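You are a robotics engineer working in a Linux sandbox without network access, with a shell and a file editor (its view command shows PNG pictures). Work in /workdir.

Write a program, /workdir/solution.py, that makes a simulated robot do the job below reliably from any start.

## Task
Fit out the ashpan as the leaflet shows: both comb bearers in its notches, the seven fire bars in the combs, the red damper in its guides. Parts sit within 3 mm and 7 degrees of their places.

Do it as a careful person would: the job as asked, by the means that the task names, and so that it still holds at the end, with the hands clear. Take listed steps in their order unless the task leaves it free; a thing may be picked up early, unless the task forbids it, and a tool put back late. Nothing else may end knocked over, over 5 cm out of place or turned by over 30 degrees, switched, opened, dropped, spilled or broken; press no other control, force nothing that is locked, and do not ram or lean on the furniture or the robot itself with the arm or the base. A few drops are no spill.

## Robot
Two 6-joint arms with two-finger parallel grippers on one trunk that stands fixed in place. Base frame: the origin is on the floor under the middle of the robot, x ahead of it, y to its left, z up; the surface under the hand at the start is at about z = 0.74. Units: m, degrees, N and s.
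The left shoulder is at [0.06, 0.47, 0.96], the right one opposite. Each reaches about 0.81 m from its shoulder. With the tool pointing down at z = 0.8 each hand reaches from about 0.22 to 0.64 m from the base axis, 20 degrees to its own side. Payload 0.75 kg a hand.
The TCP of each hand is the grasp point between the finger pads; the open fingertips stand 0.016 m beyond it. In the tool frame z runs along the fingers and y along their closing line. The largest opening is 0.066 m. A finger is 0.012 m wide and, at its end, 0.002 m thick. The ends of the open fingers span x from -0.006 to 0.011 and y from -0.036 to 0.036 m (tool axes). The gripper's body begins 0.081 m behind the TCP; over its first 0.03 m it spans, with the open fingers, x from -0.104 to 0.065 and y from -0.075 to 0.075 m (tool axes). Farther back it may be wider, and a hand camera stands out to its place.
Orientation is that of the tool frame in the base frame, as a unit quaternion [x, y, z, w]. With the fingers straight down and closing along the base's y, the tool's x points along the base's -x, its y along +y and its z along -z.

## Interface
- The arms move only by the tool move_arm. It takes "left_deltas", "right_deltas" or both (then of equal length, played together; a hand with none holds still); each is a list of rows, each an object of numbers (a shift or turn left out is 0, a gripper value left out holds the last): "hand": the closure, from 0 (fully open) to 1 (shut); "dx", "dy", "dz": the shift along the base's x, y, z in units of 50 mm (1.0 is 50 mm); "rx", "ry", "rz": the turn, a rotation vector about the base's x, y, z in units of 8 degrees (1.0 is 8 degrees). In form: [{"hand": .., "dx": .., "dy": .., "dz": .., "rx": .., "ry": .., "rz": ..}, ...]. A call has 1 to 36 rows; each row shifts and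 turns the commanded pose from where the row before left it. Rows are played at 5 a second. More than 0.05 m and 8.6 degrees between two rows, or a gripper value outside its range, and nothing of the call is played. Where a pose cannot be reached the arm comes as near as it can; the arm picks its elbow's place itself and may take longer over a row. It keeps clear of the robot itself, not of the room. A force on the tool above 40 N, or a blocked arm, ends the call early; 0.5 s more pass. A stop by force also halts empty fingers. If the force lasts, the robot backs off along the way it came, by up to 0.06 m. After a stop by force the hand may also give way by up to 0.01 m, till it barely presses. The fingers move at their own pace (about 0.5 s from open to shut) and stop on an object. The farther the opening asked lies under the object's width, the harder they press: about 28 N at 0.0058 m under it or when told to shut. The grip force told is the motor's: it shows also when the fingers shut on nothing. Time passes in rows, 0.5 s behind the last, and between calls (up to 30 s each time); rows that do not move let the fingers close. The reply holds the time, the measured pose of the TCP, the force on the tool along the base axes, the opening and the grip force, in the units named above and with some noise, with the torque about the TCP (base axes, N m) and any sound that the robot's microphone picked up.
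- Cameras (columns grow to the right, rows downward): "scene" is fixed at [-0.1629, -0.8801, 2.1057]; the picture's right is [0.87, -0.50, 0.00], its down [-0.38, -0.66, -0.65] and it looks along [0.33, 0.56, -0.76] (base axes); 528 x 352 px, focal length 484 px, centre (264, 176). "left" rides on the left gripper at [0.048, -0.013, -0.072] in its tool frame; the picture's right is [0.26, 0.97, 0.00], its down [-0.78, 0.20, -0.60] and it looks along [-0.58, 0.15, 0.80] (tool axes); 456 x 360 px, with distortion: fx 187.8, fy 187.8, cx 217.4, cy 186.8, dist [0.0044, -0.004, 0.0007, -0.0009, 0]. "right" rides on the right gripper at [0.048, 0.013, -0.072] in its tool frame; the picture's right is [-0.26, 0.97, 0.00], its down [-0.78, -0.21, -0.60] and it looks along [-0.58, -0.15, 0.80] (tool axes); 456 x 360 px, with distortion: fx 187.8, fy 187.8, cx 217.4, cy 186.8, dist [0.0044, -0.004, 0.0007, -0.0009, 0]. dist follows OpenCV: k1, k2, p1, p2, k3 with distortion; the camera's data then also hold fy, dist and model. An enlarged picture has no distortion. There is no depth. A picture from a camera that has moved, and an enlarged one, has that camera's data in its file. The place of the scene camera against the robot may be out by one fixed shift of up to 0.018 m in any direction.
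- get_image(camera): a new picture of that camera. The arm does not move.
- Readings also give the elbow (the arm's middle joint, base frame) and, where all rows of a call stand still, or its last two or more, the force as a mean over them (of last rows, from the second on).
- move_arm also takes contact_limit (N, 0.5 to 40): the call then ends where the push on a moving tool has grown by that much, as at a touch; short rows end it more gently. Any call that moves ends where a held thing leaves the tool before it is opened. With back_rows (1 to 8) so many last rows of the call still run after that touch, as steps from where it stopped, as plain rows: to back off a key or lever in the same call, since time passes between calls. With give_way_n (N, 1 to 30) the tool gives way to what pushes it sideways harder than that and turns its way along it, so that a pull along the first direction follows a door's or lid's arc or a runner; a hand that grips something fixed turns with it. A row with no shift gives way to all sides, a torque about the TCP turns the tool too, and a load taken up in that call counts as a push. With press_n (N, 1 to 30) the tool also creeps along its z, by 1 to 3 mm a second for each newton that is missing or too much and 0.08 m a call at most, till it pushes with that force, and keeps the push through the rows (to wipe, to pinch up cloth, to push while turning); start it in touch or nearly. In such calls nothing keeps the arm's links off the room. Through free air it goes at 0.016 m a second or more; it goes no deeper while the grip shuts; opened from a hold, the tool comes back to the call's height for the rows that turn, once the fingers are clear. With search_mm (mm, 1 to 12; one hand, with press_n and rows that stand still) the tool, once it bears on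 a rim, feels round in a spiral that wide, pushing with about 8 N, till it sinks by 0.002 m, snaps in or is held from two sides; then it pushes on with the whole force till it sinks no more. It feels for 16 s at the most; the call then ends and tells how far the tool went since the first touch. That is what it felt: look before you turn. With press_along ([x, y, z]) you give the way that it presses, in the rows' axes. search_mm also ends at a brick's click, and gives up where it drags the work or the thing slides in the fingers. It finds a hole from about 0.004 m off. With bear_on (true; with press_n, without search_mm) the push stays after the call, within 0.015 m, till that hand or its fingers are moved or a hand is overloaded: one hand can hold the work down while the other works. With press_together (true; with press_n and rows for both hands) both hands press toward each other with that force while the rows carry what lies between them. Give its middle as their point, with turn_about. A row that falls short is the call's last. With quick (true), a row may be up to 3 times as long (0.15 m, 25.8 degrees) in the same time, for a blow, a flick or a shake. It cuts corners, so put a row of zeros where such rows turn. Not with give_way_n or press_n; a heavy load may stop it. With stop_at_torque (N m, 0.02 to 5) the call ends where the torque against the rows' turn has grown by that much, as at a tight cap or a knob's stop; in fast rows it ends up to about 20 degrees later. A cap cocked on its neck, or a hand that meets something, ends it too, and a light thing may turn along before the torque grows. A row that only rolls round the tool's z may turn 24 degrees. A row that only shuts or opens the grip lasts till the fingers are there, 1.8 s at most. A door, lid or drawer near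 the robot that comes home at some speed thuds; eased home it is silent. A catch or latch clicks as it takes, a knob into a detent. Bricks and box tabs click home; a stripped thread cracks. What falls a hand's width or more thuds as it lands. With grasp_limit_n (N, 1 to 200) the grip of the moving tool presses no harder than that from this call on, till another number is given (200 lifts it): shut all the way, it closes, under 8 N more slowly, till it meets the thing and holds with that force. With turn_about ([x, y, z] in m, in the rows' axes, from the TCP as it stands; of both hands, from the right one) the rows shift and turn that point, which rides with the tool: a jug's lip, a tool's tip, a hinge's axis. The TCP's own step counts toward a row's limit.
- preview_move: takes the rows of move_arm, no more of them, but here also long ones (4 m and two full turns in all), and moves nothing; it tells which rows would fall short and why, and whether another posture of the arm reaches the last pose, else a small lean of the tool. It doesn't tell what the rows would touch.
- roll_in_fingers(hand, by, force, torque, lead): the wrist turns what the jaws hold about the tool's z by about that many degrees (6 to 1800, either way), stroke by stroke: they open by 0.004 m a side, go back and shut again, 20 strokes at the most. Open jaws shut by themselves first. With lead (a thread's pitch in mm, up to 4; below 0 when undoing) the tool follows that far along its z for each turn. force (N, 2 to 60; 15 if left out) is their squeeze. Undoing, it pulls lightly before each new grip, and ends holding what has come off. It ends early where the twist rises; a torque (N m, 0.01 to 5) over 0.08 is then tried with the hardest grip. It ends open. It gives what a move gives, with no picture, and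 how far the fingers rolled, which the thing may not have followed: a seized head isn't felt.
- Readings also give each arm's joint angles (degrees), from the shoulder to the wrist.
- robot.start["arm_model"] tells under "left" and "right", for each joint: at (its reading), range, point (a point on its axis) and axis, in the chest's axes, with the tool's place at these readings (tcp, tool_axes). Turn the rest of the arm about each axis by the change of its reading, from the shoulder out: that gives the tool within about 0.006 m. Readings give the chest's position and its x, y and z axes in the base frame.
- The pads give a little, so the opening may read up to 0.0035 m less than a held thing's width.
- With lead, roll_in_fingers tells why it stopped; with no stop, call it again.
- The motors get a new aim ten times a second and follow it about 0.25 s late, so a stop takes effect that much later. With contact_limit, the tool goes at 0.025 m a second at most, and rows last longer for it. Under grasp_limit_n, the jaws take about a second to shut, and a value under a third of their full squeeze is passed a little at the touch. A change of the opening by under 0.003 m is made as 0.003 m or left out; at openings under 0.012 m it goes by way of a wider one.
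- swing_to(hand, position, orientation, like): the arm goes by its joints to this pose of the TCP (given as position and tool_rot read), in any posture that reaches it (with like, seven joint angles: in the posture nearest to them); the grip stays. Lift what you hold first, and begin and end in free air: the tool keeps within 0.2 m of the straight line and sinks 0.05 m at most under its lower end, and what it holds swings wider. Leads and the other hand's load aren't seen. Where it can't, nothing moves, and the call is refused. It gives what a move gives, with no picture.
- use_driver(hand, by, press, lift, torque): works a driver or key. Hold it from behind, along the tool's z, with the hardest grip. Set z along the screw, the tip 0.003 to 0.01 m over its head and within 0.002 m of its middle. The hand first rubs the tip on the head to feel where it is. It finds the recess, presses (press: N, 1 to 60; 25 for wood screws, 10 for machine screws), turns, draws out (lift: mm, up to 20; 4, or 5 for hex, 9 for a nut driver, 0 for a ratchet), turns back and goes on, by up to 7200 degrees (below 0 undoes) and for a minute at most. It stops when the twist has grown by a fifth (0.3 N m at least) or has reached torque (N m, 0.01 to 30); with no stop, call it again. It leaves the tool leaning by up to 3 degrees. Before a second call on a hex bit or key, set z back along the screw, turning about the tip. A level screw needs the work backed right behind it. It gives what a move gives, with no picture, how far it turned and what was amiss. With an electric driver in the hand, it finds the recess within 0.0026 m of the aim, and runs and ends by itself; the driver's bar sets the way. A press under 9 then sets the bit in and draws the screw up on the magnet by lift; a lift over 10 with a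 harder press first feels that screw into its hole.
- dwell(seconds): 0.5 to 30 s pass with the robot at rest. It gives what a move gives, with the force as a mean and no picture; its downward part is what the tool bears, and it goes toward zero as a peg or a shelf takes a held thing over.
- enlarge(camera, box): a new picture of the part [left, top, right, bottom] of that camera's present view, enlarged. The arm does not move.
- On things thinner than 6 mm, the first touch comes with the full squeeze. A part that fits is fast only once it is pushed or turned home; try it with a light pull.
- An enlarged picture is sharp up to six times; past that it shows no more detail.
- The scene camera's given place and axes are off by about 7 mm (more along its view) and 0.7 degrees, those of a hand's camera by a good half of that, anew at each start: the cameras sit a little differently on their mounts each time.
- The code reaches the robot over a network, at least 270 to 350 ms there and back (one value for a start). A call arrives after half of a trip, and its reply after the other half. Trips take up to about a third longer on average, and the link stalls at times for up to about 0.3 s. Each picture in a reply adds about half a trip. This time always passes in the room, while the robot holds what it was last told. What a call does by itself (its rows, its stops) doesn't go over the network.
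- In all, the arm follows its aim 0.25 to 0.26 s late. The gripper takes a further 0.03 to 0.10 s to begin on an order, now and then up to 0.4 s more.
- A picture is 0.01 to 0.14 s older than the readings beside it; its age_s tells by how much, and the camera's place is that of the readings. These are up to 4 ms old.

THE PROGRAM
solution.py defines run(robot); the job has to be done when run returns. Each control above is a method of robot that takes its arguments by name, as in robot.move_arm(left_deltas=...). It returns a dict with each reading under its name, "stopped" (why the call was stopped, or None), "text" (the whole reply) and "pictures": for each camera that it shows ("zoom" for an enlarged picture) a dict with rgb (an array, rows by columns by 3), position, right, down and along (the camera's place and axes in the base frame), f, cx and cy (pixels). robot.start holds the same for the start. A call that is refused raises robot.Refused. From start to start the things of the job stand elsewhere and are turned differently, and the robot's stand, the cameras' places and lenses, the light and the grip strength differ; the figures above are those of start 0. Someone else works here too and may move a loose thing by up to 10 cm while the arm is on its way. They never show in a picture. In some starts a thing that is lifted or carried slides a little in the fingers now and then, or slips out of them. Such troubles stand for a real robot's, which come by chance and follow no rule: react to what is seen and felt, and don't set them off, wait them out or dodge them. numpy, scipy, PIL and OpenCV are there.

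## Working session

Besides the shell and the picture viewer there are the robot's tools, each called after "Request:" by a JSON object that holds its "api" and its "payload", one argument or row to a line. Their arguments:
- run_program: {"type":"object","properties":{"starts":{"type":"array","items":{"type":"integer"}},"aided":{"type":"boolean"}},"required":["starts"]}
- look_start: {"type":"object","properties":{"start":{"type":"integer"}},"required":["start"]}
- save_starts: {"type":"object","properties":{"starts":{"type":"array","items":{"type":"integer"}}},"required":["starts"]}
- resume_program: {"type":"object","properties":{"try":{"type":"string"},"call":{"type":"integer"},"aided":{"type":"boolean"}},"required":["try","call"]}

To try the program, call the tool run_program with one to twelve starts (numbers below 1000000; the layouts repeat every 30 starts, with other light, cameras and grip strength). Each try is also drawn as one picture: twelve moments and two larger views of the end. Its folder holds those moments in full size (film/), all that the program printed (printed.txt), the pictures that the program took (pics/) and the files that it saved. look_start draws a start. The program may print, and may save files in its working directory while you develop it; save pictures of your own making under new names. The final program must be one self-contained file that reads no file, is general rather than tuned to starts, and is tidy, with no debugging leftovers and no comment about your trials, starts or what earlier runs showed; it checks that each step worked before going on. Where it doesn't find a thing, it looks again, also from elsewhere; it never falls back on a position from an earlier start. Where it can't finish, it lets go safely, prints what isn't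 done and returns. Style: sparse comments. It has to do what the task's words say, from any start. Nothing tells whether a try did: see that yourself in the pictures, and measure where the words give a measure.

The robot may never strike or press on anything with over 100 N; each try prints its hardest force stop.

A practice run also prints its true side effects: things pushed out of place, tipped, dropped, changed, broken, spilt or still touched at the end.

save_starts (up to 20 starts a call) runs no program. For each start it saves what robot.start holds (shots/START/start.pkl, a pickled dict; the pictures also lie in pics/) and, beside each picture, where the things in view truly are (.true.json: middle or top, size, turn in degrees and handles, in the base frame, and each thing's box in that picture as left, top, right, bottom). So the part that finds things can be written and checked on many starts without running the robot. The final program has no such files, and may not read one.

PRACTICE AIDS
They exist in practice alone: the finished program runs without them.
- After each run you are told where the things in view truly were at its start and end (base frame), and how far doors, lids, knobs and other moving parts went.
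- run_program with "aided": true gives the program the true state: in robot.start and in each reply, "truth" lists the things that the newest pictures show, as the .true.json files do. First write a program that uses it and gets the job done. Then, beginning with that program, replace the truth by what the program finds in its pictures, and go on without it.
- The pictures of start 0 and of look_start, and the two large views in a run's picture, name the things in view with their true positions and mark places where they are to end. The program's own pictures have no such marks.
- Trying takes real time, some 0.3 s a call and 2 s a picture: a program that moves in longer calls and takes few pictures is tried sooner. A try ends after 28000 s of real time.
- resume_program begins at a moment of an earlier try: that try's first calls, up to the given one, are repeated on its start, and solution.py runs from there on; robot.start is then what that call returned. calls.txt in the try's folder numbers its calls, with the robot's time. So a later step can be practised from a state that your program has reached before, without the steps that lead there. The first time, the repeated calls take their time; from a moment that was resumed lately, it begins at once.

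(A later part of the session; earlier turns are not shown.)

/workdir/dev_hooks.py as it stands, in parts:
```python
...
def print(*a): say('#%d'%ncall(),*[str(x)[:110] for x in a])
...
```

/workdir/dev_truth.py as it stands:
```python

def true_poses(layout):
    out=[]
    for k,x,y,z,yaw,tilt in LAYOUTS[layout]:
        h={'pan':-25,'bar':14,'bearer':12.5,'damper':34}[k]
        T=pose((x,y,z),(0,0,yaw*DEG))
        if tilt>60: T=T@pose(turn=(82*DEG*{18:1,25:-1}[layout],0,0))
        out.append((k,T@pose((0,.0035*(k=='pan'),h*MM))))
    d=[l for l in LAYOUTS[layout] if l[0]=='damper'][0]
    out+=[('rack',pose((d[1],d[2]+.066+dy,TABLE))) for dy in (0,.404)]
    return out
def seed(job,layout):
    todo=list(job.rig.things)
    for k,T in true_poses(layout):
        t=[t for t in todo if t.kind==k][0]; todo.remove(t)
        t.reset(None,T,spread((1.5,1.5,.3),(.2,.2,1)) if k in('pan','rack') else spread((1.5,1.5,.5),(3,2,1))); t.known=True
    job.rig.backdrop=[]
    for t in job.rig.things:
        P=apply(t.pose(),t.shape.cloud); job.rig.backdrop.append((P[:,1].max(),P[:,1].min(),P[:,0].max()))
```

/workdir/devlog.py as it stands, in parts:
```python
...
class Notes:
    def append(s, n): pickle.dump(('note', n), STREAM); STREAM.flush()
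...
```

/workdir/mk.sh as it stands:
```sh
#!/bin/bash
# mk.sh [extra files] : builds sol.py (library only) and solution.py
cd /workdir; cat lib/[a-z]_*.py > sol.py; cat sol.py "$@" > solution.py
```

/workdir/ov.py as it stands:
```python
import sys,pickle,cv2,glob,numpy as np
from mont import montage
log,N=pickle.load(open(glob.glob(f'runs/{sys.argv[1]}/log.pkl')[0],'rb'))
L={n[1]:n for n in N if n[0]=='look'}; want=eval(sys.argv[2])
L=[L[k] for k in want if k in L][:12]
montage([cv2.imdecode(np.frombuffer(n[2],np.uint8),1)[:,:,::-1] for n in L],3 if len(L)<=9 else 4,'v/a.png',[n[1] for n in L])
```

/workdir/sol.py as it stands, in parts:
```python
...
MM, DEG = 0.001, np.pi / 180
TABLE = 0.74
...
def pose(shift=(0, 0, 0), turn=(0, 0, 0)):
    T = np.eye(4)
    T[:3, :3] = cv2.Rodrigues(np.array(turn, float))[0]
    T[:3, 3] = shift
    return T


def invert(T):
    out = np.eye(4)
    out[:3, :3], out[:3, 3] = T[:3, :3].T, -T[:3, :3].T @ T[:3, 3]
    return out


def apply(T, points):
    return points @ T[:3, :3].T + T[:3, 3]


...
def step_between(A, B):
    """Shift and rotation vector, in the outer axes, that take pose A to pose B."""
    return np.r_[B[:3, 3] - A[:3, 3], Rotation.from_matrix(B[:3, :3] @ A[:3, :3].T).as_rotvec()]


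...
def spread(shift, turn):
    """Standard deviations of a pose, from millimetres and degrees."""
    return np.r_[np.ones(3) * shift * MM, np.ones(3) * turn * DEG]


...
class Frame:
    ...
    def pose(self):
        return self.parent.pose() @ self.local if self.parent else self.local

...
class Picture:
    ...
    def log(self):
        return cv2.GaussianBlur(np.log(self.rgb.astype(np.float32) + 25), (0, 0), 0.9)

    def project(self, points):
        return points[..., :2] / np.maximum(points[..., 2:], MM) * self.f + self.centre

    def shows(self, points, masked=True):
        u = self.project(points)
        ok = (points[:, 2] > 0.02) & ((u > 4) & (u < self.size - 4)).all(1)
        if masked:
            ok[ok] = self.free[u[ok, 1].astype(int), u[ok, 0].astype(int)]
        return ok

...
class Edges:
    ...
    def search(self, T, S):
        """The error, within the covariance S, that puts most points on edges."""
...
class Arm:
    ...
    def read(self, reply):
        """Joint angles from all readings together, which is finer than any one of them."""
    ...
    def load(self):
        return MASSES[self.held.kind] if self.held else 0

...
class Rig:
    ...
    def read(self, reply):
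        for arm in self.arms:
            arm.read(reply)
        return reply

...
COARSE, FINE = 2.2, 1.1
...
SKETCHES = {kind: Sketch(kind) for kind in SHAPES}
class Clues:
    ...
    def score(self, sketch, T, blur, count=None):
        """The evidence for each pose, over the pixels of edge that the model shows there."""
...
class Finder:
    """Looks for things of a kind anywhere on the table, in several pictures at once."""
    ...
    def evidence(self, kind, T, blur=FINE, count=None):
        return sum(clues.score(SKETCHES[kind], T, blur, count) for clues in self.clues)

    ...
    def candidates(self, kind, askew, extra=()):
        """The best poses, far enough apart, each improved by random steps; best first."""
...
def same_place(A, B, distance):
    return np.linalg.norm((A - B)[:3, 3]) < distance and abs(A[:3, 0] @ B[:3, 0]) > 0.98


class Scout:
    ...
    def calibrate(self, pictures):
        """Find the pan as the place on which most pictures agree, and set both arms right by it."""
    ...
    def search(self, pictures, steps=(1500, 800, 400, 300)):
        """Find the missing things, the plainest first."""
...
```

View /workdir/runs/023_start62/film.png

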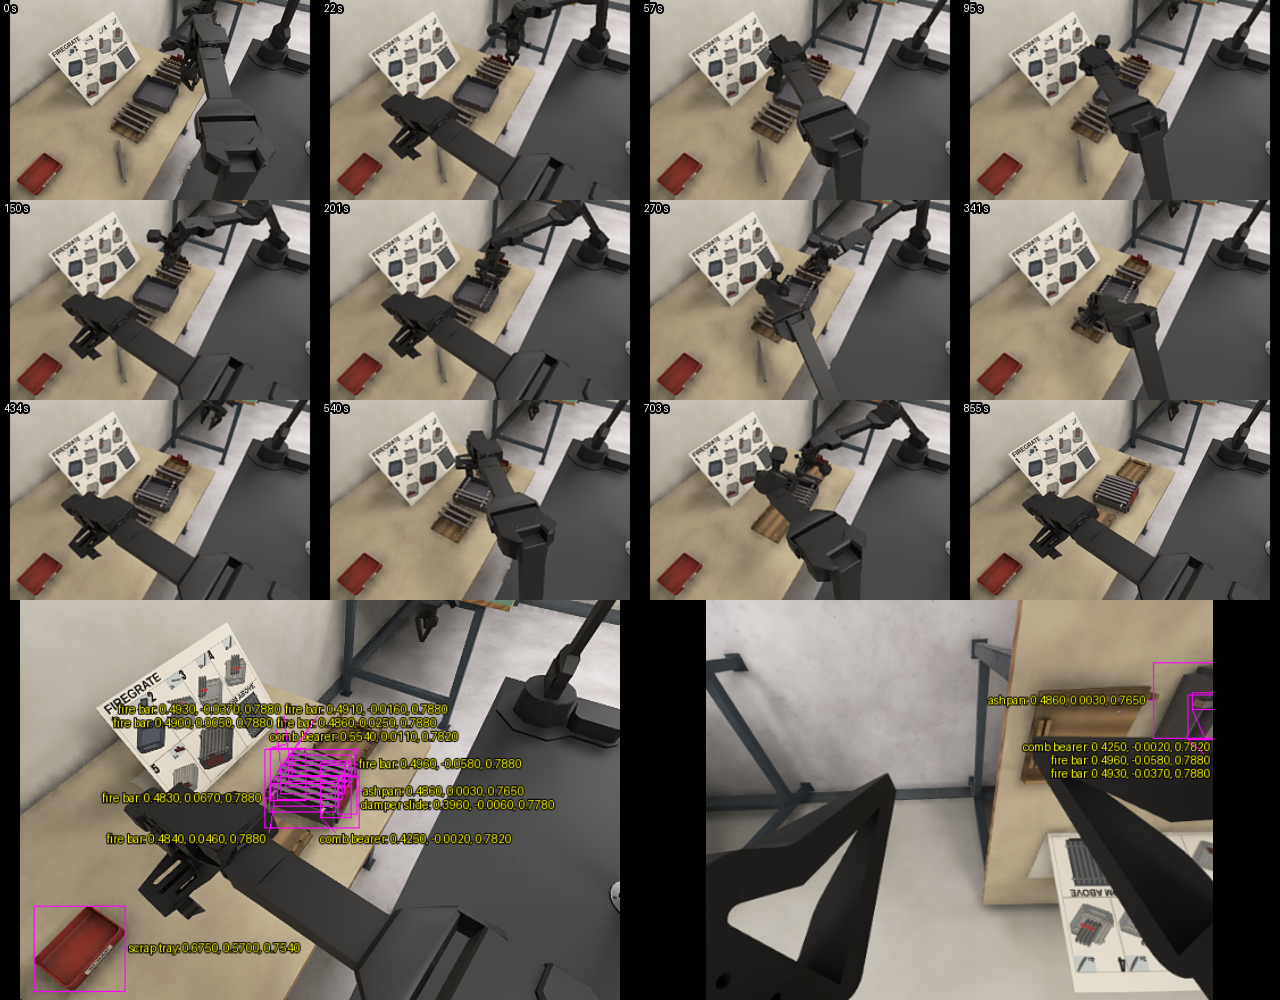

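```bash
cd /workdir && cat lib/f_find.py; cat t_find.py; python ov.py 023_start62 "list(range(1,80))"
```

```text
# ---------------------------------------------------------------- finding things

# How things rest when level: roll about the long axis in degrees, and height of the lowest point over the table in mm.
RESTS = {'pan': [(0, 0)], 'rack': [(0, 0)], 'bar': [(0, 0), (0, 10), (0, 10), (82, 0), (82, 28), (0, 34)],
         'bearer': [(0, 0), (0, 22), (90, 0), (90, 28)], 'damper': [(0, 8), (0, 8), (90, 0), (90, 8)]}
FIXTURES = 'pan', 'rack'
COARSE, FINE = 2.2, 1.1
TOLL = {'pan': 0, 'rack': 0.2, 'bar': 0.2, 'bearer': 0.08, 'damper': 0.15}
MOST_ROLL = {'pan': 0, 'rack': 0, 'bar': 180, 'bearer': 115, 'damper': 115}


def poses(shifts, turns):
    T = np.tile(np.eye(4), (len(shifts), 1, 1))
    T[:, :3, :3], T[:, :3, 3] = turns, shifts
    return T


class Sketch:
    """A coarse model, quick to try at many poses: points on edges, past their ends, and inside for the colour."""

    def __init__(self, kind):
        shape, self.layer, self.toll = SHAPES[kind], 12 + list(SHAPES).index(kind), TOLL[kind]
        convex = np.flatnonzero(shape.convex)
        keep = convex[np.argsort(shape.rank[convex])[:240 if kind in FIXTURES else 120]]
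        points, steps = shape.points[keep], shape.steps[keep] * len(convex) / len(keep)
        eyes = 10 * unit(np.array(list(itertools.product(range(-4, 5), repeat=3))) + (0.03, 0.02, 0.01))
        visible = np.array([shape.cast(eye, points - eye) > 1 - 4e-5 for eye in eyes])
        level = np.abs(unit(steps))[:, :2 if kind in FIXTURES else 1].max(1) > 0.999
        self.lines = np.c_[points, steps][level]
        ends = level & (np.abs(points[:, 0]) > shape.high[0] - 0.02) & (kind not in FIXTURES)
        inside = RANDOM.uniform(shape.low, shape.high, (3000, 3))
        inside = inside[shape.distance(inside) < 0][:30]
        order = RANDOM.permutation(len(points) + ends.sum() + len(inside))
        past = points[ends] + np.sign(points[ends]) * (0.024, 0, 0)
        self.points = np.vstack([points, past, inside])[order].astype(np.float32)
        self.steps = np.vstack([steps, steps[ends], 0 * inside])[order].astype(np.float32)
        self.sign = np.r_[np.ones(len(points)), np.full(len(past), -1.5), np.ones(len(inside))][order]
        self.inner = order >= len(points) + len(past)
        self.visible = np.c_[visible, visible[:, ends], np.ones((len(eyes), len(inside)), bool)][:, order]
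        corners = np.vstack(shape.pieces)
        self.corners = corners[ConvexHull(corners).vertices]


SKETCHES = {kind: Sketch(kind) for kind in SHAPES}


class Clues:
    """What one picture offers to a search: straight segments, and odds for edges of each direction and for colours."""

    def __init__(self, picture):
        self.picture = picture
        self.begin([])
        gx, gy = (cv2.Sobel(picture.log(), -1, *order) / 8 for order in ((1, 0), (0, 1)))
        distances = [self.distance_to_edges(gx, gy, k * np.pi / 12) for k in range(12)]
        colours = self.colour_odds()
        self.odds = {}
        for blur in (COARSE, FINE):
            odds = np.array([self.edge_odds(d, blur * picture.zoom ** 0.7) for d in distances] + colours)
            self.odds[blur] = (40 * odds[:, ::int(blur), ::int(blur)]).astype(np.int8)
        grey = picture.log().mean(2), picture.log()[..., 0] - picture.log()[..., 1] + 4
        found = [cv2.createLineSegmentDetector().detect(np.clip((g - 3.2) * 100, 0, 255).astype(np.uint8))[0] for g in grey]
        ends = np.vstack([np.zeros((0, 1, 4))] + [f for f in found if f is not None]).reshape(-1, 2, 2) + 0.5
        self.segments = ends[np.linalg.norm(ends[:, 1] - ends[:, 0], axis=1) > 12]

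    @staticmethod
    def distance_to_edges(gx, gy, angle):
        c, s = np.cos(angle), np.sin(angle)
        y, x = np.mgrid[-3:4, -3:4]
        kernel = np.exp(-0.5 * ((c * x + s * y) / 0.4) ** 2 - 0.5 * ((c * y - s * x) / 1.5) ** 2)
        across, along = (np.linalg.norm(cv2.filter2D(g.astype(np.float32), -1, kernel / kernel.sum()), axis=2)
                         for g in (c * gx + s * gy, c * gy - s * gx))
        ridge = across >= cv2.dilate(across, ((np.abs(c * y - s * x) < 0.5) & (np.hypot(x, y) < 1.5)).astype(np.uint8))
        edge = ridge & (across > 0.025) & (across > 3 * along)
        return cv2.distanceTransform((~edge).astype(np.uint8), cv2.DIST_L2, 3)

    def edge_odds(self, distance, blur):
        """How much a pixel speaks for a model edge; in clutter, where anything would match, little."""
        near = np.exp(-0.5 * (distance / blur) ** 2)
        return np.log(0.3 + 0.7 * near / np.maximum(cv2.blur(near, (25 * self.picture.zoom,) * 2), 0.15))

    def colour_odds(self):
        """Colours count against the bare table, which takes out the camera's cast."""
        picture = self.picture
        tone = cv2.blur(picture.log(), (2, 2)) @ np.array([[1, 1, 1 / 3], [0, -1, 1 / 3], [-1, 0, 1 / 3]])
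        spots = apply(invert(self.camera), np.mgrid[0.24:0.6:0.01, -0.21:0.55:0.01, TABLE:TABLE + 0.5].reshape(3, -1).T)
        u, v = picture.project(spots[picture.shows(spots)]).astype(int).T
        if len(u) < 30:
            return [np.zeros(picture.free.shape)] * len(SHAPES)
        sample = tone[v, u]
        yellow, red, light = (tone - np.median(sample[sample[:, 2] >= np.percentile(sample[:, 2], 60)], 0)).transpose(2, 0, 1)
        fits = {'pan': (yellow < -0.1) & (light < 0), 'rack': (yellow > -0.05) & (light < -0.15),
                'bar': (yellow < -0.05) & (light < 0.05) & (light > -1.5), 'damper': red > 0.1,
                'bearer': ((np.abs(yellow) > 0.04) | (np.abs(light) > 0.25)) & (red < 0.2)}
        return [np.where(fits[kind], 0.1 if kind == 'bearer' else 0.4, -1.5) for kind in SHAPES]

    def begin(self, things):
        """Take the camera's place as it is now believed, and note what the known things cover."""
        picture = self.picture
        self.camera = picture.arm.pose_at(picture.q) @ picture.arm.camera.local
        self.depth = np.where(picture.free, 9, 0).astype(np.float16)
        self.depth[[0, 1, 2, -3, -2, -1]] = self.depth[:, [0, 1, 2, -3, -2, -1]] = 0
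        self.explained = (~picture.free).astype(np.uint8)
        for thing in things:
            self.cover(thing)

    def rays(self, pixels):
        flat = (pixels - self.picture.centre) / self.picture.f
        return np.concatenate([flat, np.ones_like(flat[..., :1])], -1)

    def cover(self, thing):
        T = invert(thing.pose()) @ self.camera
        grid = np.mgrid[1:self.picture.size[0]:2, 1:self.picture.size[1]:2].T
        depth = thing.shape.cast(T[:3, 3], self.rays(grid).reshape(-1, 3) @ T[:3, :3].T).reshape(grid.shape[:2])
        depth = cv2.erode(np.kron(depth, np.ones((2, 2))).astype(np.float32), np.ones((3, 3), np.uint8))
        self.depth = np.minimum(self.depth, depth - 4 * MM).astype(np.float16)
        points = apply(invert(T), Edges(self.picture, invert(T), [(thing.shape, np.eye(4))], []).points)
        for u in self.picture.project(points).astype(int).tolist():
            cv2.circle(self.explained, u, 1 + self.picture.zoom, 1, -1)

    def leads(self):
        """For each segment: the eye, the rays through both ends, and how much of it is not yet explained."""
        t = np.linspace(0.05, 0.95, 10)[:, None, None]
        u = np.clip((self.segments[:, 0] * t + self.segments[:, 1] * (1 - t)).astype(int), 0, self.picture.size - 1)
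        fresh = 1 - self.explained[u[..., 1], u[..., 0]].mean(0)
        rays = self.rays(self.segments) @ self.camera[:3, :3].T
        weight = np.linalg.norm(self.segments[:, 1] - self.segments[:, 0], axis=1) * fresh * (fresh > 0.3)
        return np.c_[np.tile(self.camera[:3, 3], (len(rays), 1)), rays.reshape(-1, 6), weight]

    def score(self, sketch, T, blur, count=None):
        """The evidence for each pose, over the pixels of edge that the model shows there."""
        out, picture, inner = np.zeros(len(T)), self.picture, sketch.inner[:count]
        V = (invert(self.camera) @ T).astype(np.float32)
        near = (V[:, 2, 3] < 0.55) & (np.abs(V[:, :2, 3]) < V[:, 2:3, 3] * 1.25 + 0.1).all(1)
        R, shift = V[near, :3, :3], V[near, :3, 3:]
        P, D = R @ sketch.points[:count].T + shift, R @ sketch.steps[:count].T
        z = np.maximum(P[:, 2], 0.01)
        x, y = P[:, 0] / z, P[:, 1] / z
        dx, dy = D[:, 0] - x * D[:, 2], D[:, 1] - y * D[:, 2]
        u = np.clip(x * picture.f + picture.centre[0], 0, picture.size[0] - 1).astype(int)
        v = np.clip(y * picture.f + picture.centre[1], 0, picture.size[1] - 1).astype(int)
        eye = -R.transpose(0, 2, 1) @ P
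        eye = np.rint(4 * eye / np.abs(eye).max(1, keepdims=True) + 4).astype(int)
        shown = sketch.visible[eye[:, 0] * 81 + eye[:, 1] * 9 + eye[:, 2], np.arange(len(inner))] & (self.depth[v, u] > z)
        length = (np.hypot(dx, dy) + 8 * MM * inner) / np.maximum(z, 0.15) * picture.f * shown * (z > 0.03)
        layer = np.where(inner, sketch.layer, np.rint(np.arctan2(dx, -dy) / np.pi * 12).astype(int) % 12)
        gain = self.odds[blur][layer, v // int(blur), u // int(blur)] * sketch.sign[:count] / 40
        gain = np.where(((self.explained[v, u] > 0) & ~inner) | (sketch.sign[:count] < 0), np.minimum(gain, 0), gain)
        out[near] = (length * (gain - sketch.toll * (sketch.sign[:count] > 0))).sum(1)
        return out


class Finder:
    """Looks for things of a kind anywhere on the table, in several pictures at once."""

    def __init__(self, pictures, known):
        for picture in pictures:
            picture.clues = picture.clues or Clues(picture)
            picture.clues.begin(known)
        self.clues = [picture.clues for picture in pictures]

    def add(self, thing):
        for clues in self.clues:
            clues.cover(thing)

    def evidence(self, kind, T, blur=FINE, count=None):
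        return sum(clues.score(SKETCHES[kind], T, blur, count) for clues in self.clues)

    def guesses(self, kind, n, askew):
        """Poses that lay a long edge of the model along a segment; askew, the thing may lie anyhow."""
        sketch, leads = SKETCHES[kind], np.vstack([clues.leads() for clues in self.clues])
        leads = leads[(leads[:, [5, 8]] < -0.2).all(1) & (leads[:, 9] > 0)]
        if not len(leads):
            return np.zeros((0, 4, 4))
        lead, line = RANDOM.choice(leads, n, p=leads[:, 9] / leads[:, 9].sum()), RANDOM.choice(sketch.lines, n)
        odd = RANDOM.random((3, n)) < np.array([[0.2 + 0.7 * askew], [0.6 * askew], [0.5 * askew]]) * (kind not in FIXTURES)
        roll, level = RANDOM.choice(RESTS[kind], n).T
        level = np.where(odd[0], RANDOM.uniform(0, 65, n), level) * MM
        roll = np.where(odd[1], RANDOM.uniform(0, MOST_ROLL[kind], n), roll) * DEG * RANDOM.choice((-1, 1), n)
        rest = Rotation.from_euler('zx', np.c_[np.arctan2(line[:, 4], line[:, 3]) + RANDOM.choice((0, np.pi), n), roll])
        corners, point = rest.as_matrix() @ sketch.corners.T, rest.apply(line[:, :3])
        low, high = corners.min(2), corners.max(2)
        height = TABLE + level + point[:, 2] - low[:, 2]
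        a, b = (lead[:, :3] + ray * ((h - lead[:, 2]) / ray[:, 2])[:, None]
                for ray, h in ((lead[:, 3:6], height), (lead[:, 6:9], height + odd[2] * RANDOM.normal(0, 0.02, n))))
        slack, way = high[:, 0] - low[:, 0] - np.linalg.norm(b - a, axis=1), unit(b - a)
        point[:, 0] = low[:, 0] + slack * np.clip(RANDOM.uniform(-0.6, 1.6, n), 0, 1)
        turn = Rotation.from_euler('yz', np.c_[-np.arcsin(way[:, 2]), np.arctan2(way[:, 1], way[:, 0])])
        T = poses(a - turn.apply(point), (turn * rest).as_matrix())
        return T[(slack > -0.02) & self.on_table(kind, T)]

    @staticmethod
    def on_table(kind, T):
        lowest = (T[:, 2, :3] @ SKETCHES[kind].corners.T).min(1) + T[:, 2, 3] - TABLE
        return (T[:, 0, 3] > 0.15) & (T[:, 0, 3] < 0.8) & (np.abs(T[:, 1, 3]) < 0.7) & (lowest > -0.004) & (lowest < 0.075)

    def candidates(self, kind, askew, extra=()):
        """The best poses, far enough apart, each improved by random steps; best first."""
        T = self.guesses(kind, 20000, askew)
        T = T[np.argsort(-self.evidence(kind, T, COARSE, 40))[:1200]]
        T = T[np.argsort(-self.evidence(kind, T, COARSE))]
        picked = list(extra)
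        for U in T:
            if len(picked) < 24 + len(extra) and all(np.linalg.norm((U - V)[:3, 3]) > 0.008 or
                                                     np.abs(np.abs(U) - np.abs(V)).max() > 0.3 for V in picked):
                picked.append(U)
        T, fixture = np.array(picked).reshape(-1, 4, 4), kind in FIXTURES
        sigma = np.r_[spread((3, 3, 3 * (askew or not fixture)), np.array([1.5 if fixture else 8, 1.5, 1.5]) * askew), 1.5 * DEG]
        for blur in 6 * [COARSE] + 4 * [FINE] if len(T) else ():
            steps = RANDOM.normal(size=(24 * len(T), 7)) * sigma * (RANDOM.random((24 * len(T), 7)) < 0.5) * blur / 2.5
            steps[::24] = 0
            old, wobble = np.repeat(T, 24, 0), Rotation.from_rotvec(steps[:, 3:6]).as_matrix()
            tries = poses(old[:, :3, 3] + steps[:, :3], Rotation.from_euler('z', steps[:, 6:]).as_matrix() @ old[:, :3, :3] @ wobble)
            merit = self.evidence(kind, tries, blur) - 1e4 * ~(fixture | self.on_table(kind, tries))
            T = tries[merit.reshape(-1, 24).argmax(1) + 24 * np.arange(len(T))]
        return T[np.argsort(-self.evidence(kind, T))]
"""replay the first survey of runs with the present library"""
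import sol as S, sys, pickle, time, resource
from sol import *
from layouts import LAYOUTS
exec(open('dev_truth.py').read())
np.set_printoptions(precision=1,suppress=True,linewidth=200)
def pictures_of(run,job,upto=None):
    """pictures in the order taken, whatever moves lay between"""
    log=pickle.load(open(f'runs/{run}/log.pkl','rb'))[0]
    return log
for run in sys.argv[1:]:
    log=pickle.load(open(f'runs/{run}/log.pkl','rb'))[0][:100]
    class R:
        start=log[0][2]; i=0
        def get_image(s,**k):
            r=log[s.i][2]; return {'pictures':{c:{**p,'rgb':cv2.imdecode(np.frombuffer(p['rgb'],np.uint8),1)} for c,p in r['pictures'].items()}}
        enlarge=get_image
    robot=R(); job=Job(robot); rig,scout=job.rig,job.scout
    def shots():
        for robot.i,(name,k,r) in enumerate(log):
            if name in('move_arm','swing_to') and isinstance(r,dict):
                if any('hand' in row and row['hand']>0 for rows in k.values() if isinstance(rows,list) for row in rows if isinstance(row,dict)): return
                q=[a.joints.q for a in rig.arms]; rig.read(r)
                for a,q0 in zip(rig.arms,q): a.joints.loosen(np.full(6,0.04*DEG*np.sqrt(np.abs(a.joints.q-q0).max())))
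            if name in('get_image','enlarge'): yield scout.look(rig.arms[k['camera']=='right'],None if name=='get_image' else np.array([.4,0,.75]))
    t0=time.process_time(); pics=list(shots()); sides=[p.arm.side for p in pics]
    n=len(pics)-2*(len(pics)-36)//2; first,close=pics[:36],pics[36:]
    scout.circle=lambda *a: close
    scout.search(scout.calibrate(first))
    truth=true_poses(int(run.split('start')[1])%30); gauge=scout.pan.pose()@invert(truth[[k for k,_ in truth].index('pan')][1])
    errs=[min(np.linalg.norm(apply(gauge@T,t.shape.middle)-t.middle()) for k,T in truth if k==t.kind)/MM for t in rig.known()]
    print(run,len(pics),'missing',[t.kind for t in scout.missing()],np.array(errs),'cpu %.0f'%(time.process_time()-t0),'mem',resource.getrusage(0).ru_maxrss//1000,flush=True)
```

View /workdir/v/a.png

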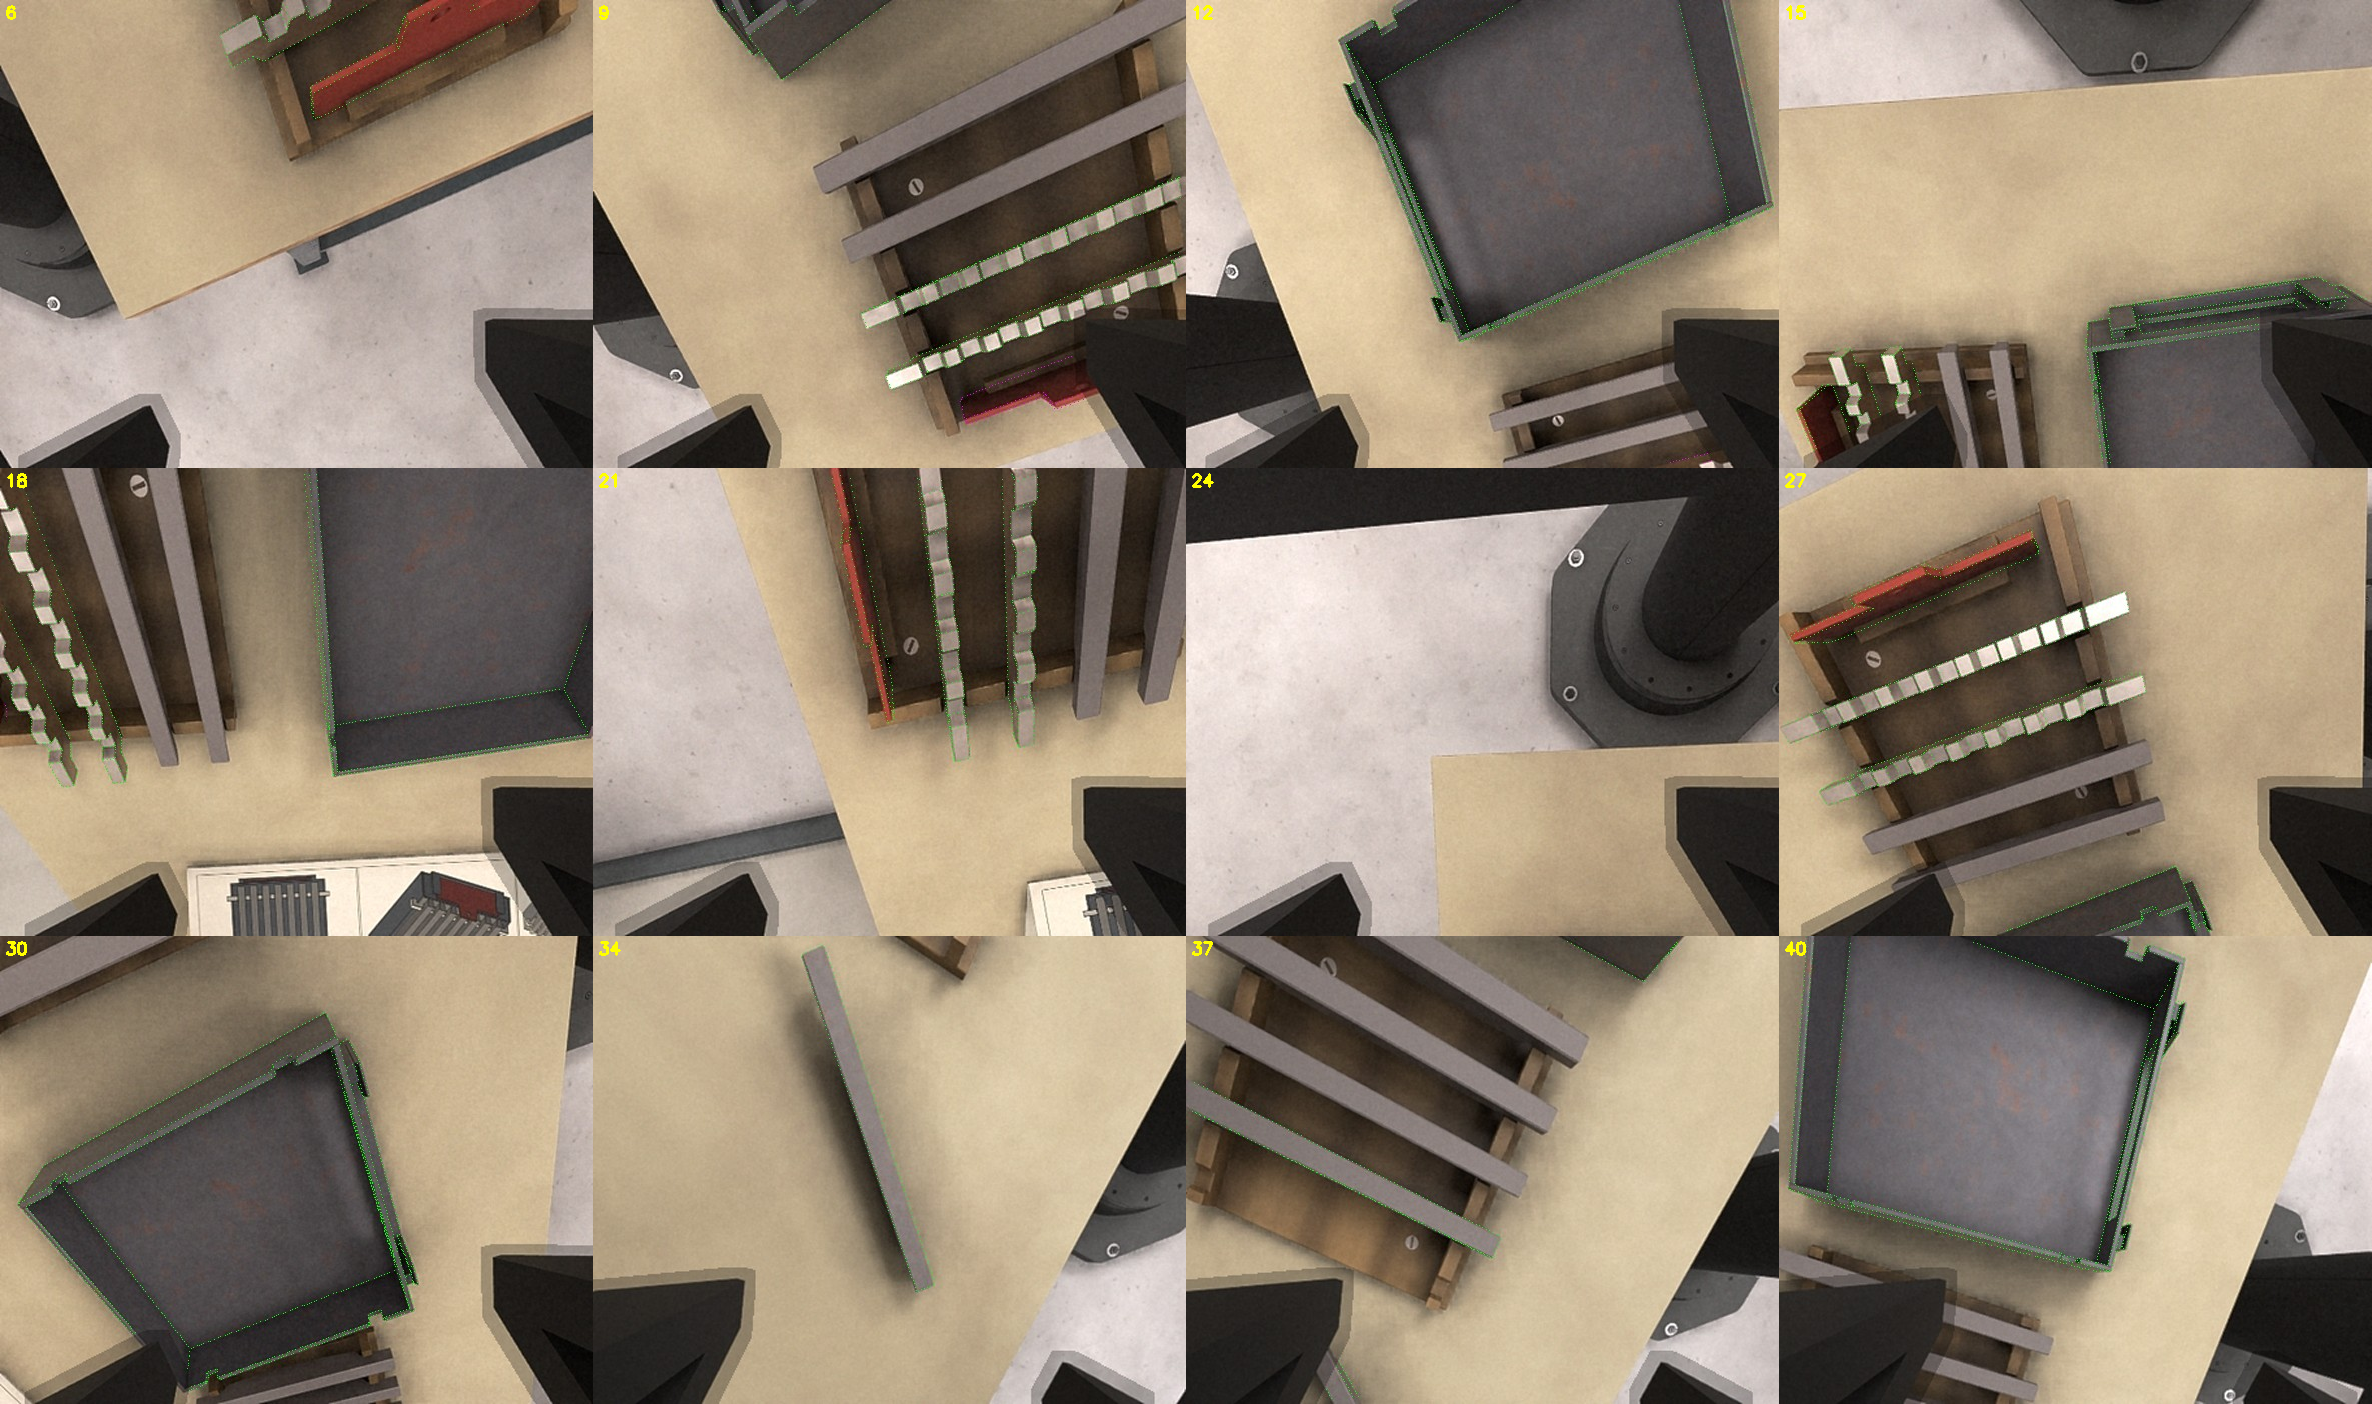

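```bash
cd /workdir && ./mk.sh dev_hooks.py devlog.py && cat > t_why62.py <<'E'
import sys; sys.argv=sys.argv[:1]+[]
src=open('t_find.py').read().replace("for run in sys.argv[1:]:","for run in ['023_start62']:").replace("scout.search(scout.calibrate(first))","allp=scout.calibrate(first); pickle_pics=allp").split("    truth=")[0]
exec(src)
truth=true_poses(2); gauge=scout.pan.pose()@invert(truth[[k for k,_ in truth].index('pan')][1])
print('gauge',step_between(np.eye(4),gauge)/spread(1,1), 'pan',scout.pan.pose()[:3,3], truth[[k for k,_ in truth].index('pan')][1][:3,3])
f=Finder(allp,[scout.pan])
for kind in ('bar','rack','bearer'):
    Ts=np.array([gauge@T for k,T in truth if k==kind])
    c=f.candidates(kind,False,list(Ts))
    print(kind,'true',f.evidence(kind,Ts).round(),'cands',f.evidence(kind,c)[:10].round()); print((c[:10,:3,3]/MM).round().tolist())
    best=np.array([max((U for U in c if same_place(U,T,0.008)),key=lambda U:f.evidence(kind,U[None])[0],default=T) for T in Ts])
    print(np.array([cl.score(SKETCHES[kind],best,FINE) for cl in f.clues]).round().astype(int).T)
E
python t_why62.py 2>&1 | cut -c1-330
```

```text
gauge [-6.4  5.4 -0.3  0.  -0.  -1.1] pan [ 0.5 -0.   0.7] [0.5 0.  0.7]
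bar true [ 464. 1500. 1618. 1425. 1247. 1744. 1800.] cands [2214. 2080. 2079. 2077. 2071. 1977. 1936. 1688. 1537.    9.]
[[490.0, 193.0, 778.0], [428.0, 369.0, 767.0], [428.0, 369.0, 767.0], [486.0, -146.0, 778.0], [428.0, 368.0, 767.0], [486.0, -179.0, 778.0], [491.0, 225.0, 778.0], [490.0, 127.0, 778.0], [488.0, 160.0, 778.0], [730.0, 679.0, 816.0]]
[[   0    0    0    0    0    0    0    0    0    0    0    0    0    0    0    0    0    0  255  602   87   34   72    0   88    6   -5    0   88  179  104   61  116  277    0    0    0    0    0
     0   54    0   59    2    0    0]
 [   0    0    0    0    0    0    0    0 -124    0    0    0    0    0   -3    0  -16    0    0    0  243  415   19    0   39   78  230 -196  160  338   50    0  206  481    0    0    0    0  -65
     0  153    0  -31 -214  174    0]
 [   0    0    0    0    0    0    0    0 -162    0    0    0    0    0   37    0   20    0    0    0  374  708   59    4   95   99  234 -207  134  342   40    0   74  323    0    0    0    0  -61
     0  147    0   30 -245  170    0]
 [   0    0    0    0    0    0    0    0 -108    0    0    0    0    0   25    0   25    3    0    0  212  517   69  125  147  103  226 -238   87    0   29    0   64  259   66    0    0    0  -52
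    16  124    0    6 -361  191    1]
 [   0    0    0    0    0    0    0    0 -162    0    0    0    0    0   37    0   38  119    0    0  168  377   66  173  108  103  169 -294   88    0    0    0  104  183  214  357   60   17 -126
  -258  199  200   71 -277  182 -228]
 [   0    0  348  673  111  221  128  137 -118  -63   78  -18  168    0   83  308  147  119    0    0    0    0    0    0   15    0  130    0    0    0    0    0   -5    0  -71   37  -14 -138 -112
  -157    0    0    0    0  121  -53]
 [   0    0  276  524  113  162  100  132 -140   35   14    0  115    0  247  443    0    0    0    0    0    0    0    0    3    0  116    0    0    0    0    0   22    0    8   26   27 -220 -144
   -49    0    0    0    0  144   23]]
rack true [-5326. -5225.] cands [-276. -281. -458. -463. -505. -538. -553. -556. -658. -666.]
[[776.0, 694.0, 740.0], [755.0, 700.0, 740.0], [797.0, -698.0, 740.0], [739.0, 692.0, 740.0], [791.0, 677.0, 740.0], [710.0, 711.0, 740.0], [772.0, -697.0, 740.0], [703.0, 700.0, 740.0], [718.0, 681.0, 740.0], [715.0, 674.0, 740.0]]
[[  10  176 -262  -84 -197  -25 -139  -43 -150 -159 -135 -187  -68    0   63   80  -91  -11    0    0    0    0    0    0  -12    0 -307    0    0    0    0    0    0    0 -275 -219 -133  -50 -436
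   -60    0    0    0    0 -320   30]
 [   0    0    0    0    0    0    0    0 -170    0    0    0    0    0 -258    0 -379 -137    1   94 -363 -336  -78   -6   69   46  -73  267 -236   53    1    0 -200  -37  -64  148  -83   18 -429
    61 -157   70 -305 -197 -532  -38]]
bearer true [2664. 2056.] cands [4230. 3608.    9.  -26.  -28.  -34.  -42.  -52.  -62.  -67.]
[[486.0, -212.0, 787.0], [485.0, -245.0, 787.0], [720.0, -670.0, 782.0], [769.0, 699.0, 766.0], [697.0, 699.0, 772.0], [760.0, 699.0, 791.0], [760.0, 634.0, 795.0], [734.0, 699.0, 776.0], [159.0, -296.0, 791.0], [714.0, 603.0, 812.0]]
[[  0   0 388 580  36  29  53  89 264 538 -35 440 140   0 202 488   0   0   0   0   0   0   0   0  47   0  54   0   0   0   0   0  48   0 -27  30  14 217 290   0   0   0   0   0 346   0]
 [ 64 216 184 457  36   0  36 152 305 296  25 243 176   0 333 754   0   0   0   0   0   0   0   0   0   0  15   0   0   0   0   0 -64   0 -28   0  -7 100 134   0   0   0   0   0 180   0]]
```

```bash
cd /workdir && ls runs | tr '\n' ' ' && cat > t_ref.py <<'E'
"""table colour reference by several rules, per survey picture, against the camera's median"""
import sol as S, sys, pickle, glob
from sol import *
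np.set_printoptions(precision=2,suppress=True,linewidth=220)
M=np.array([[1, 1, 1 / 3], [0, -1, 1 / 3], [-1, 0, 1 / 3]])
data={}
for run in sorted(glob.glob('runs/02[0-3]_*'))+sorted(glob.glob('runs/01[6-9]_*')):
    try: log=pickle.load(open(f'{run}/log.pkl','rb'))[0][:85]
    except Exception: continue
    for name,k,r in log:
        if name in('get_image','enlarge') and isinstance(r,dict):
            p=list(r['pictures'].values())[0]; pic=Picture({**p,'rgb':cv2.imdecode(np.frombuffer(p['rgb'],np.uint8),1)})
            tone=cv2.blur(pic.log(),(2,2))@M
            spots=apply(invert(pic.told),np.mgrid[0.24:0.6:0.01,-0.21:0.55:0.01,TABLE:TABLE+0.5].reshape(3,-1).T)
            u,v=pic.project(spots[pic.shows(spots)]).astype(int).T
            if len(u)>=30: data.setdefault((run[5:],k['camera']),[]).append(tone[v,u])
pickle.dump(data,open('/tmp/ref.pkl','wb'))
E
python t_ref.py; cat > t_ref2.py <<'E'
import pickle,numpy as np
np.set_printoptions(precision=2,suppress=True,linewidth=220)
data=pickle.load(open('/tmp/ref.pkl','rb'))
def rule(w,pc):
    def f(s):
        m=s@w; return np.median(s[m>=np.percentile(m,pc)],0)
    return f
rules={'old':rule((0,0,1),60),'y+l':rule((1,0,1),70),'y+l80':rule((1,0,1),80),'y-r+l':rule((1,-1,1),75),'2y-2r+l':rule((2,-2,1),75),'1.5':rule((1.5,-1.5,1),80)}
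tot={k:0 for k in rules}
for key,ss in data.items():
    row=[]
    for n,f in rules.items():
        refs=np.array([f(s) for s in ss]); med=np.median(refs,0); bad=((np.abs(refs-med)>(0.08,0.06,0.3)).any(1)).sum(); row.append(bad); tot[n]+=bad
    print(key,len(ss),row,med)
print(tot)
E
python t_ref2.py | awk 'NR%3==0 || /62/ || /old/'
```

```text
002_start1 004_start4 005_start4 006_start4 007_start4 008_start4 009_start4 010_start0 010_start18 011_start0 012_start0 013_start0 014_start0 014_start1 015_start0 015_start12 016_start10 016_start2 016_start3 016_start4 016_start5 016_start6 016_start7 016_start9 017_start30 017_start31 017_start38 017_start40 018_start38 019_start31 019_start38 019_start47 019_start48 019_start55 019_start57 020_start0 020_start10 020_start12 020_start13 020_start4 020_start9 021_start0 021_start11 021_start14 021_start15 021_start21 021_start3 022_start11 022_start121 022_start125 022_start127 022_start132 022_start18 022_start25 022_start8 023_start61 023_start62 023_start64 023_start65 023_start66 023_start67 023_start69 023_start70 ('020_start10', 'right') 22 [np.int64(2), np.int64(2), np.int64(2), np.int64(2), np.int64(2), np.int64(1)] [0.27 0.07 5.15]
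('020_start12', 'left') 24 [np.int64(0), np.int64(0), np.int64(0), np.int64(0), np.int64(0), np.int64(0)] [0.28 0.08 5.23]
('020_start4', 'right') 23 [np.int64(2), np.int64(1), np.int64(1), np.int64(1), np.int64(1), np.int64(1)] [0.35 0.12 5.18]
('020_start9', 'left') 24 [np.int64(0), np.int64(0), np.int64(0), np.int64(0), np.int64(0), np.int64(0)] [0.23 0.08 5.3 ]
('021_start14', 'right') 22 [np.int64(0), np.int64(0), np.int64(0), np.int64(0), np.int64(0), np.int64(0)] [0.19 0.03 5.3 ]
('021_start15', 'left') 25 [np.int64(0), np.int64(0), np.int64(0), np.int64(0), np.int64(0), np.int64(0)] [0.22 0.07 5.2 ]
('021_start3', 'right') 22 [np.int64(3), np.int64(2), np.int64(0), np.int64(2), np.int64(2), np.int64(0)] [0.23 0.07 5.18]
('022_start11', 'left') 25 [np.int64(4), np.int64(2), np.int64(1), np.int64(2), np.int64(2), np.int64(1)] [0.11 0.03 5.29]
('022_start125', 'right') 25 [np.int64(3), np.int64(2), np.int64(2), np.int64(2), np.int64(2), np.int64(2)] [0.26 0.08 5.12]
('022_start127', 'left') 24 [np.int64(0), np.int64(0), np.int64(0), np.int64(0), np.int64(0), np.int64(0)] [0.2  0.06 5.21]
('022_start18', 'right') 23 [np.int64(1), np.int64(0), np.int64(0), np.int64(0), np.int64(0), np.int64(0)] [0.21 0.07 5.32]
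('022_start25', 'left') 24 [np.int64(0), np.int64(0), np.int64(0), np.int64(0), np.int64(0), np.int64(0)] [0.19 0.04 5.23]
('023_start61', 'right') 25 [np.int64(4), np.int64(3), np.int64(2), np.int64(3), np.int64(2), np.int64(2)] [0.13 0.01 5.14]
('023_start62', 'right') 24 [np.int64(8), np.int64(5), np.int64(2), np.int64(3), np.int64(3), np.int64(2)] [0.29 0.1  5.2 ]
('023_start62', 'left') 24 [np.int64(5), np.int64(3), np.int64(4), np.int64(4), np.int64(3), np.int64(3)] [0.24 0.08 5.39]
('023_start65', 'right') 25 [np.int64(5), np.int64(3), np.int64(3), np.int64(3), np.int64(2), np.int64(2)] [0.17 0.02 5.34]
('023_start66', 'left') 24 [np.int64(0), np.int64(0), np.int64(0), np.int64(0), np.int64(0), np.int64(0)] [0.32 0.12 5.17]
('023_start69', 'right') 25 [np.int64(0), np.int64(0), np.int64(0), np.int64(0), np.int64(0), np.int64(0)] [0.27 0.09 5.13]
('023_start70', 'left') 24 [np.int64(1), np.int64(1), np.int64(0), np.int64(1), np.int64(0), np.int64(0)] [0.32 0.1  5.41]
('016_start2', 'right') 14 [np.int64(8), np.int64(4), np.int64(2), np.int64(4), np.int64(3), np.int64(2)] [0.24 0.09 5.34]
('016_start3', 'left') 11 [np.int64(3), np.int64(2), np.int64(2), np.int64(2), np.int64(2), np.int64(2)] [0.28 0.11 5.38]
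('016_start5', 'right') 17 [np.int64(7), np.int64(6), np.int64(3), np.int64(7), np.int64(6), np.int64(3)] [0.21 0.06 5.05]
('016_start6', 'left') 6 [np.int64(0), np.int64(0), np.int64(0), np.int64(0), np.int64(0), np.int64(0)] [ 0.08 -0.    5.15]
('016_start9', 'right') 18 [np.int64(5), np.int64(5), np.int64(4), np.int64(5), np.int64(4), np.int64(4)] [0.2  0.07 5.09]
('017_start30', 'left') 12 [np.int64(0), np.int64(0), np.int64(0), np.int64(0), np.int64(0), np.int64(0)] [0.18 0.07 5.45]
('017_start38', 'right') 8 [np.int64(0), np.int64(0), np.int64(0), np.int64(0), np.int64(0), np.int64(0)] [0.26 0.08 5.18]
('017_start40', 'left') 12 [np.int64(0), np.int64(0), np.int64(1), np.int64(0), np.int64(0), np.int64(0)] [0.19 0.07 5.37]
('019_start31', 'left') 24 [np.int64(0), np.int64(0), np.int64(0), np.int64(0), np.int64(0), np.int64(0)] [0.22 0.07 5.33]
('019_start47', 'right') 20 [np.int64(1), np.int64(0), np.int64(0), np.int64(0), np.int64(0), np.int64(0)] [0.28 0.11 5.12]
('019_start48', 'left') 18 [np.int64(0), np.int64(0), np.int64(0), np.int64(0), np.int64(0), np.int64(0)] [0.27 0.09 5.31]
('019_start57', 'right') 22 [np.int64(0), np.int64(0), np.int64(0), np.int64(0), np.int64(0), np.int64(0)] [0.34 0.12 5.22]
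{'old': np.int64(139), 'y+l': np.int64(93), 'y+l80': np.int64(64), 'y-r+l': np.int64(85), '2y-2r+l': np.int64(72), '1.5': np.int64(57)}
```

```bash
cd /workdir && cat > t_ref3.py <<'E'
import pickle,numpy as np
np.set_printoptions(precision=2,suppress=True,linewidth=220)
data=pickle.load(open('/tmp/ref.pkl','rb'))
def rule(w,pc):
    def f(s):
        m=s@w; return np.median(s[m>=np.percentile(m,pc)],0)
    return f
new,old=rule((1.5,-1.5,1),80),rule((0,0,1),60)
D=[];E=[]
for key,ss in data.items():
    refs=np.array([new(s) for s in ss]); med=np.median(refs,0); D+=list(refs-med)
    o=np.array([old(s) for s in ss]); E.append(np.median(o,0)-med)
    if key[0]=='023_start62': print(key); print((refs-med).T); print((o-med).T)
print(np.percentile(D,[1,5,25,50,75,95,99],axis=0)); print(np.percentile(E,[0,5,50,95,100],axis=0))
E
python t_ref3.py
```

```text
('023_start62', 'right')
[[ 0.01  0.01  0.01  0.    0.   -0.01  0.01 -0.   -0.03 -0.01 -0.02 -0.11 -0.    0.01  0.01  0.    0.   -0.01  0.01 -0.01  0.   -0.02 -0.02 -0.04]
 [ 0.01  0.01  0.   -0.   -0.   -0.01  0.   -0.   -0.    0.   -0.   -0.01  0.    0.01  0.    0.    0.   -0.01  0.   -0.    0.   -0.   -0.   -0.01]
 [-0.05  0.05  0.1   0.12  0.07  0.21 -0.01  0.13 -0.26 -0.16 -0.33 -0.27 -0.07  0.03  0.1   0.08  0.01  0.12  0.01 -0.05 -0.2  -0.3  -0.03 -0.01]]
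[[ 0.01  0.01  0.    0.   -0.   -0.01  0.   -0.   -0.15 -0.07 -0.12 -0.16 -0.06  0.01  0.01  0.    0.   -0.01 -0.01 -0.14 -0.05 -0.17 -0.13 -0.15]
 [ 0.01  0.01  0.    0.   -0.   -0.01  0.   -0.   -0.01 -0.01 -0.01 -0.02 -0.01  0.01  0.    0.    0.   -0.01 -0.   -0.01 -0.01 -0.02 -0.01 -0.02]
 [-0.05  0.04  0.11  0.1   0.07  0.18 -0.03  0.12 -0.39 -0.22 -0.39 -0.3  -0.2   0.01  0.05  0.05 -0.02  0.1  -0.04 -0.31 -0.37 -0.47 -0.42 -0.46]]
('023_start62', 'left')
[[-0.    0.   -0.   -0.   -0.   -0.    0.01  0.    0.03 -0.14  0.03  0.03  0.    0.    0.   -0.   -0.01 -0.01 -0.01  0.    0.   -0.02  0.01 -0.  ]
 [ 0.    0.   -0.   -0.   -0.   -0.    0.   -0.    0.02 -0.    0.01  0.02  0.   -0.    0.   -0.   -0.   -0.   -0.    0.    0.01  0.    0.   -0.  ]
 [ 0.   -0.01  0.   -0.01  0.05  0.02 -0.02 -0.   -0.2  -0.48  0.01 -0.09  0.02 -0.03 -0.    0.04  0.03  0.02  0.08 -0.09 -0.34 -0.36  0.03  0.  ]]
[[-0.    0.   -0.01 -0.   -0.01 -0.    0.01  0.01  0.02 -0.16  0.03  0.03  0.01  0.   -0.    0.   -0.02 -0.01 -0.01 -0.14 -0.15 -0.22  0.01 -0.01]
 [ 0.    0.   -0.   -0.   -0.   -0.    0.    0.    0.01 -0.01  0.02  0.02  0.   -0.    0.    0.   -0.01 -0.   -0.   -0.01 -0.01 -0.03  0.01 -0.  ]
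 [-0.   -0.03  0.01 -0.02  0.06  0.01 -0.05 -0.03 -0.33 -0.52 -0.02 -0.11 -0.01 -0.04 -0.09  0.02  0.02 -0.01  0.05 -0.33 -0.49 -0.4  -0.   -0.03]]
[[-0.13 -0.02 -0.37]
 [-0.02 -0.01 -0.18]
 [-0.01 -0.   -0.05]
 [ 0.    0.    0.  ]
 [ 0.    0.    0.04]
 [ 0.02  0.01  0.11]
 [ 0.03  0.02  0.17]]
[[-0.12 -0.01 -0.27]
 [-0.02 -0.   -0.13]
 [-0.    0.   -0.04]
 [ 0.01  0.01 -0.03]
 [ 0.01  0.01 -0.02]]
```

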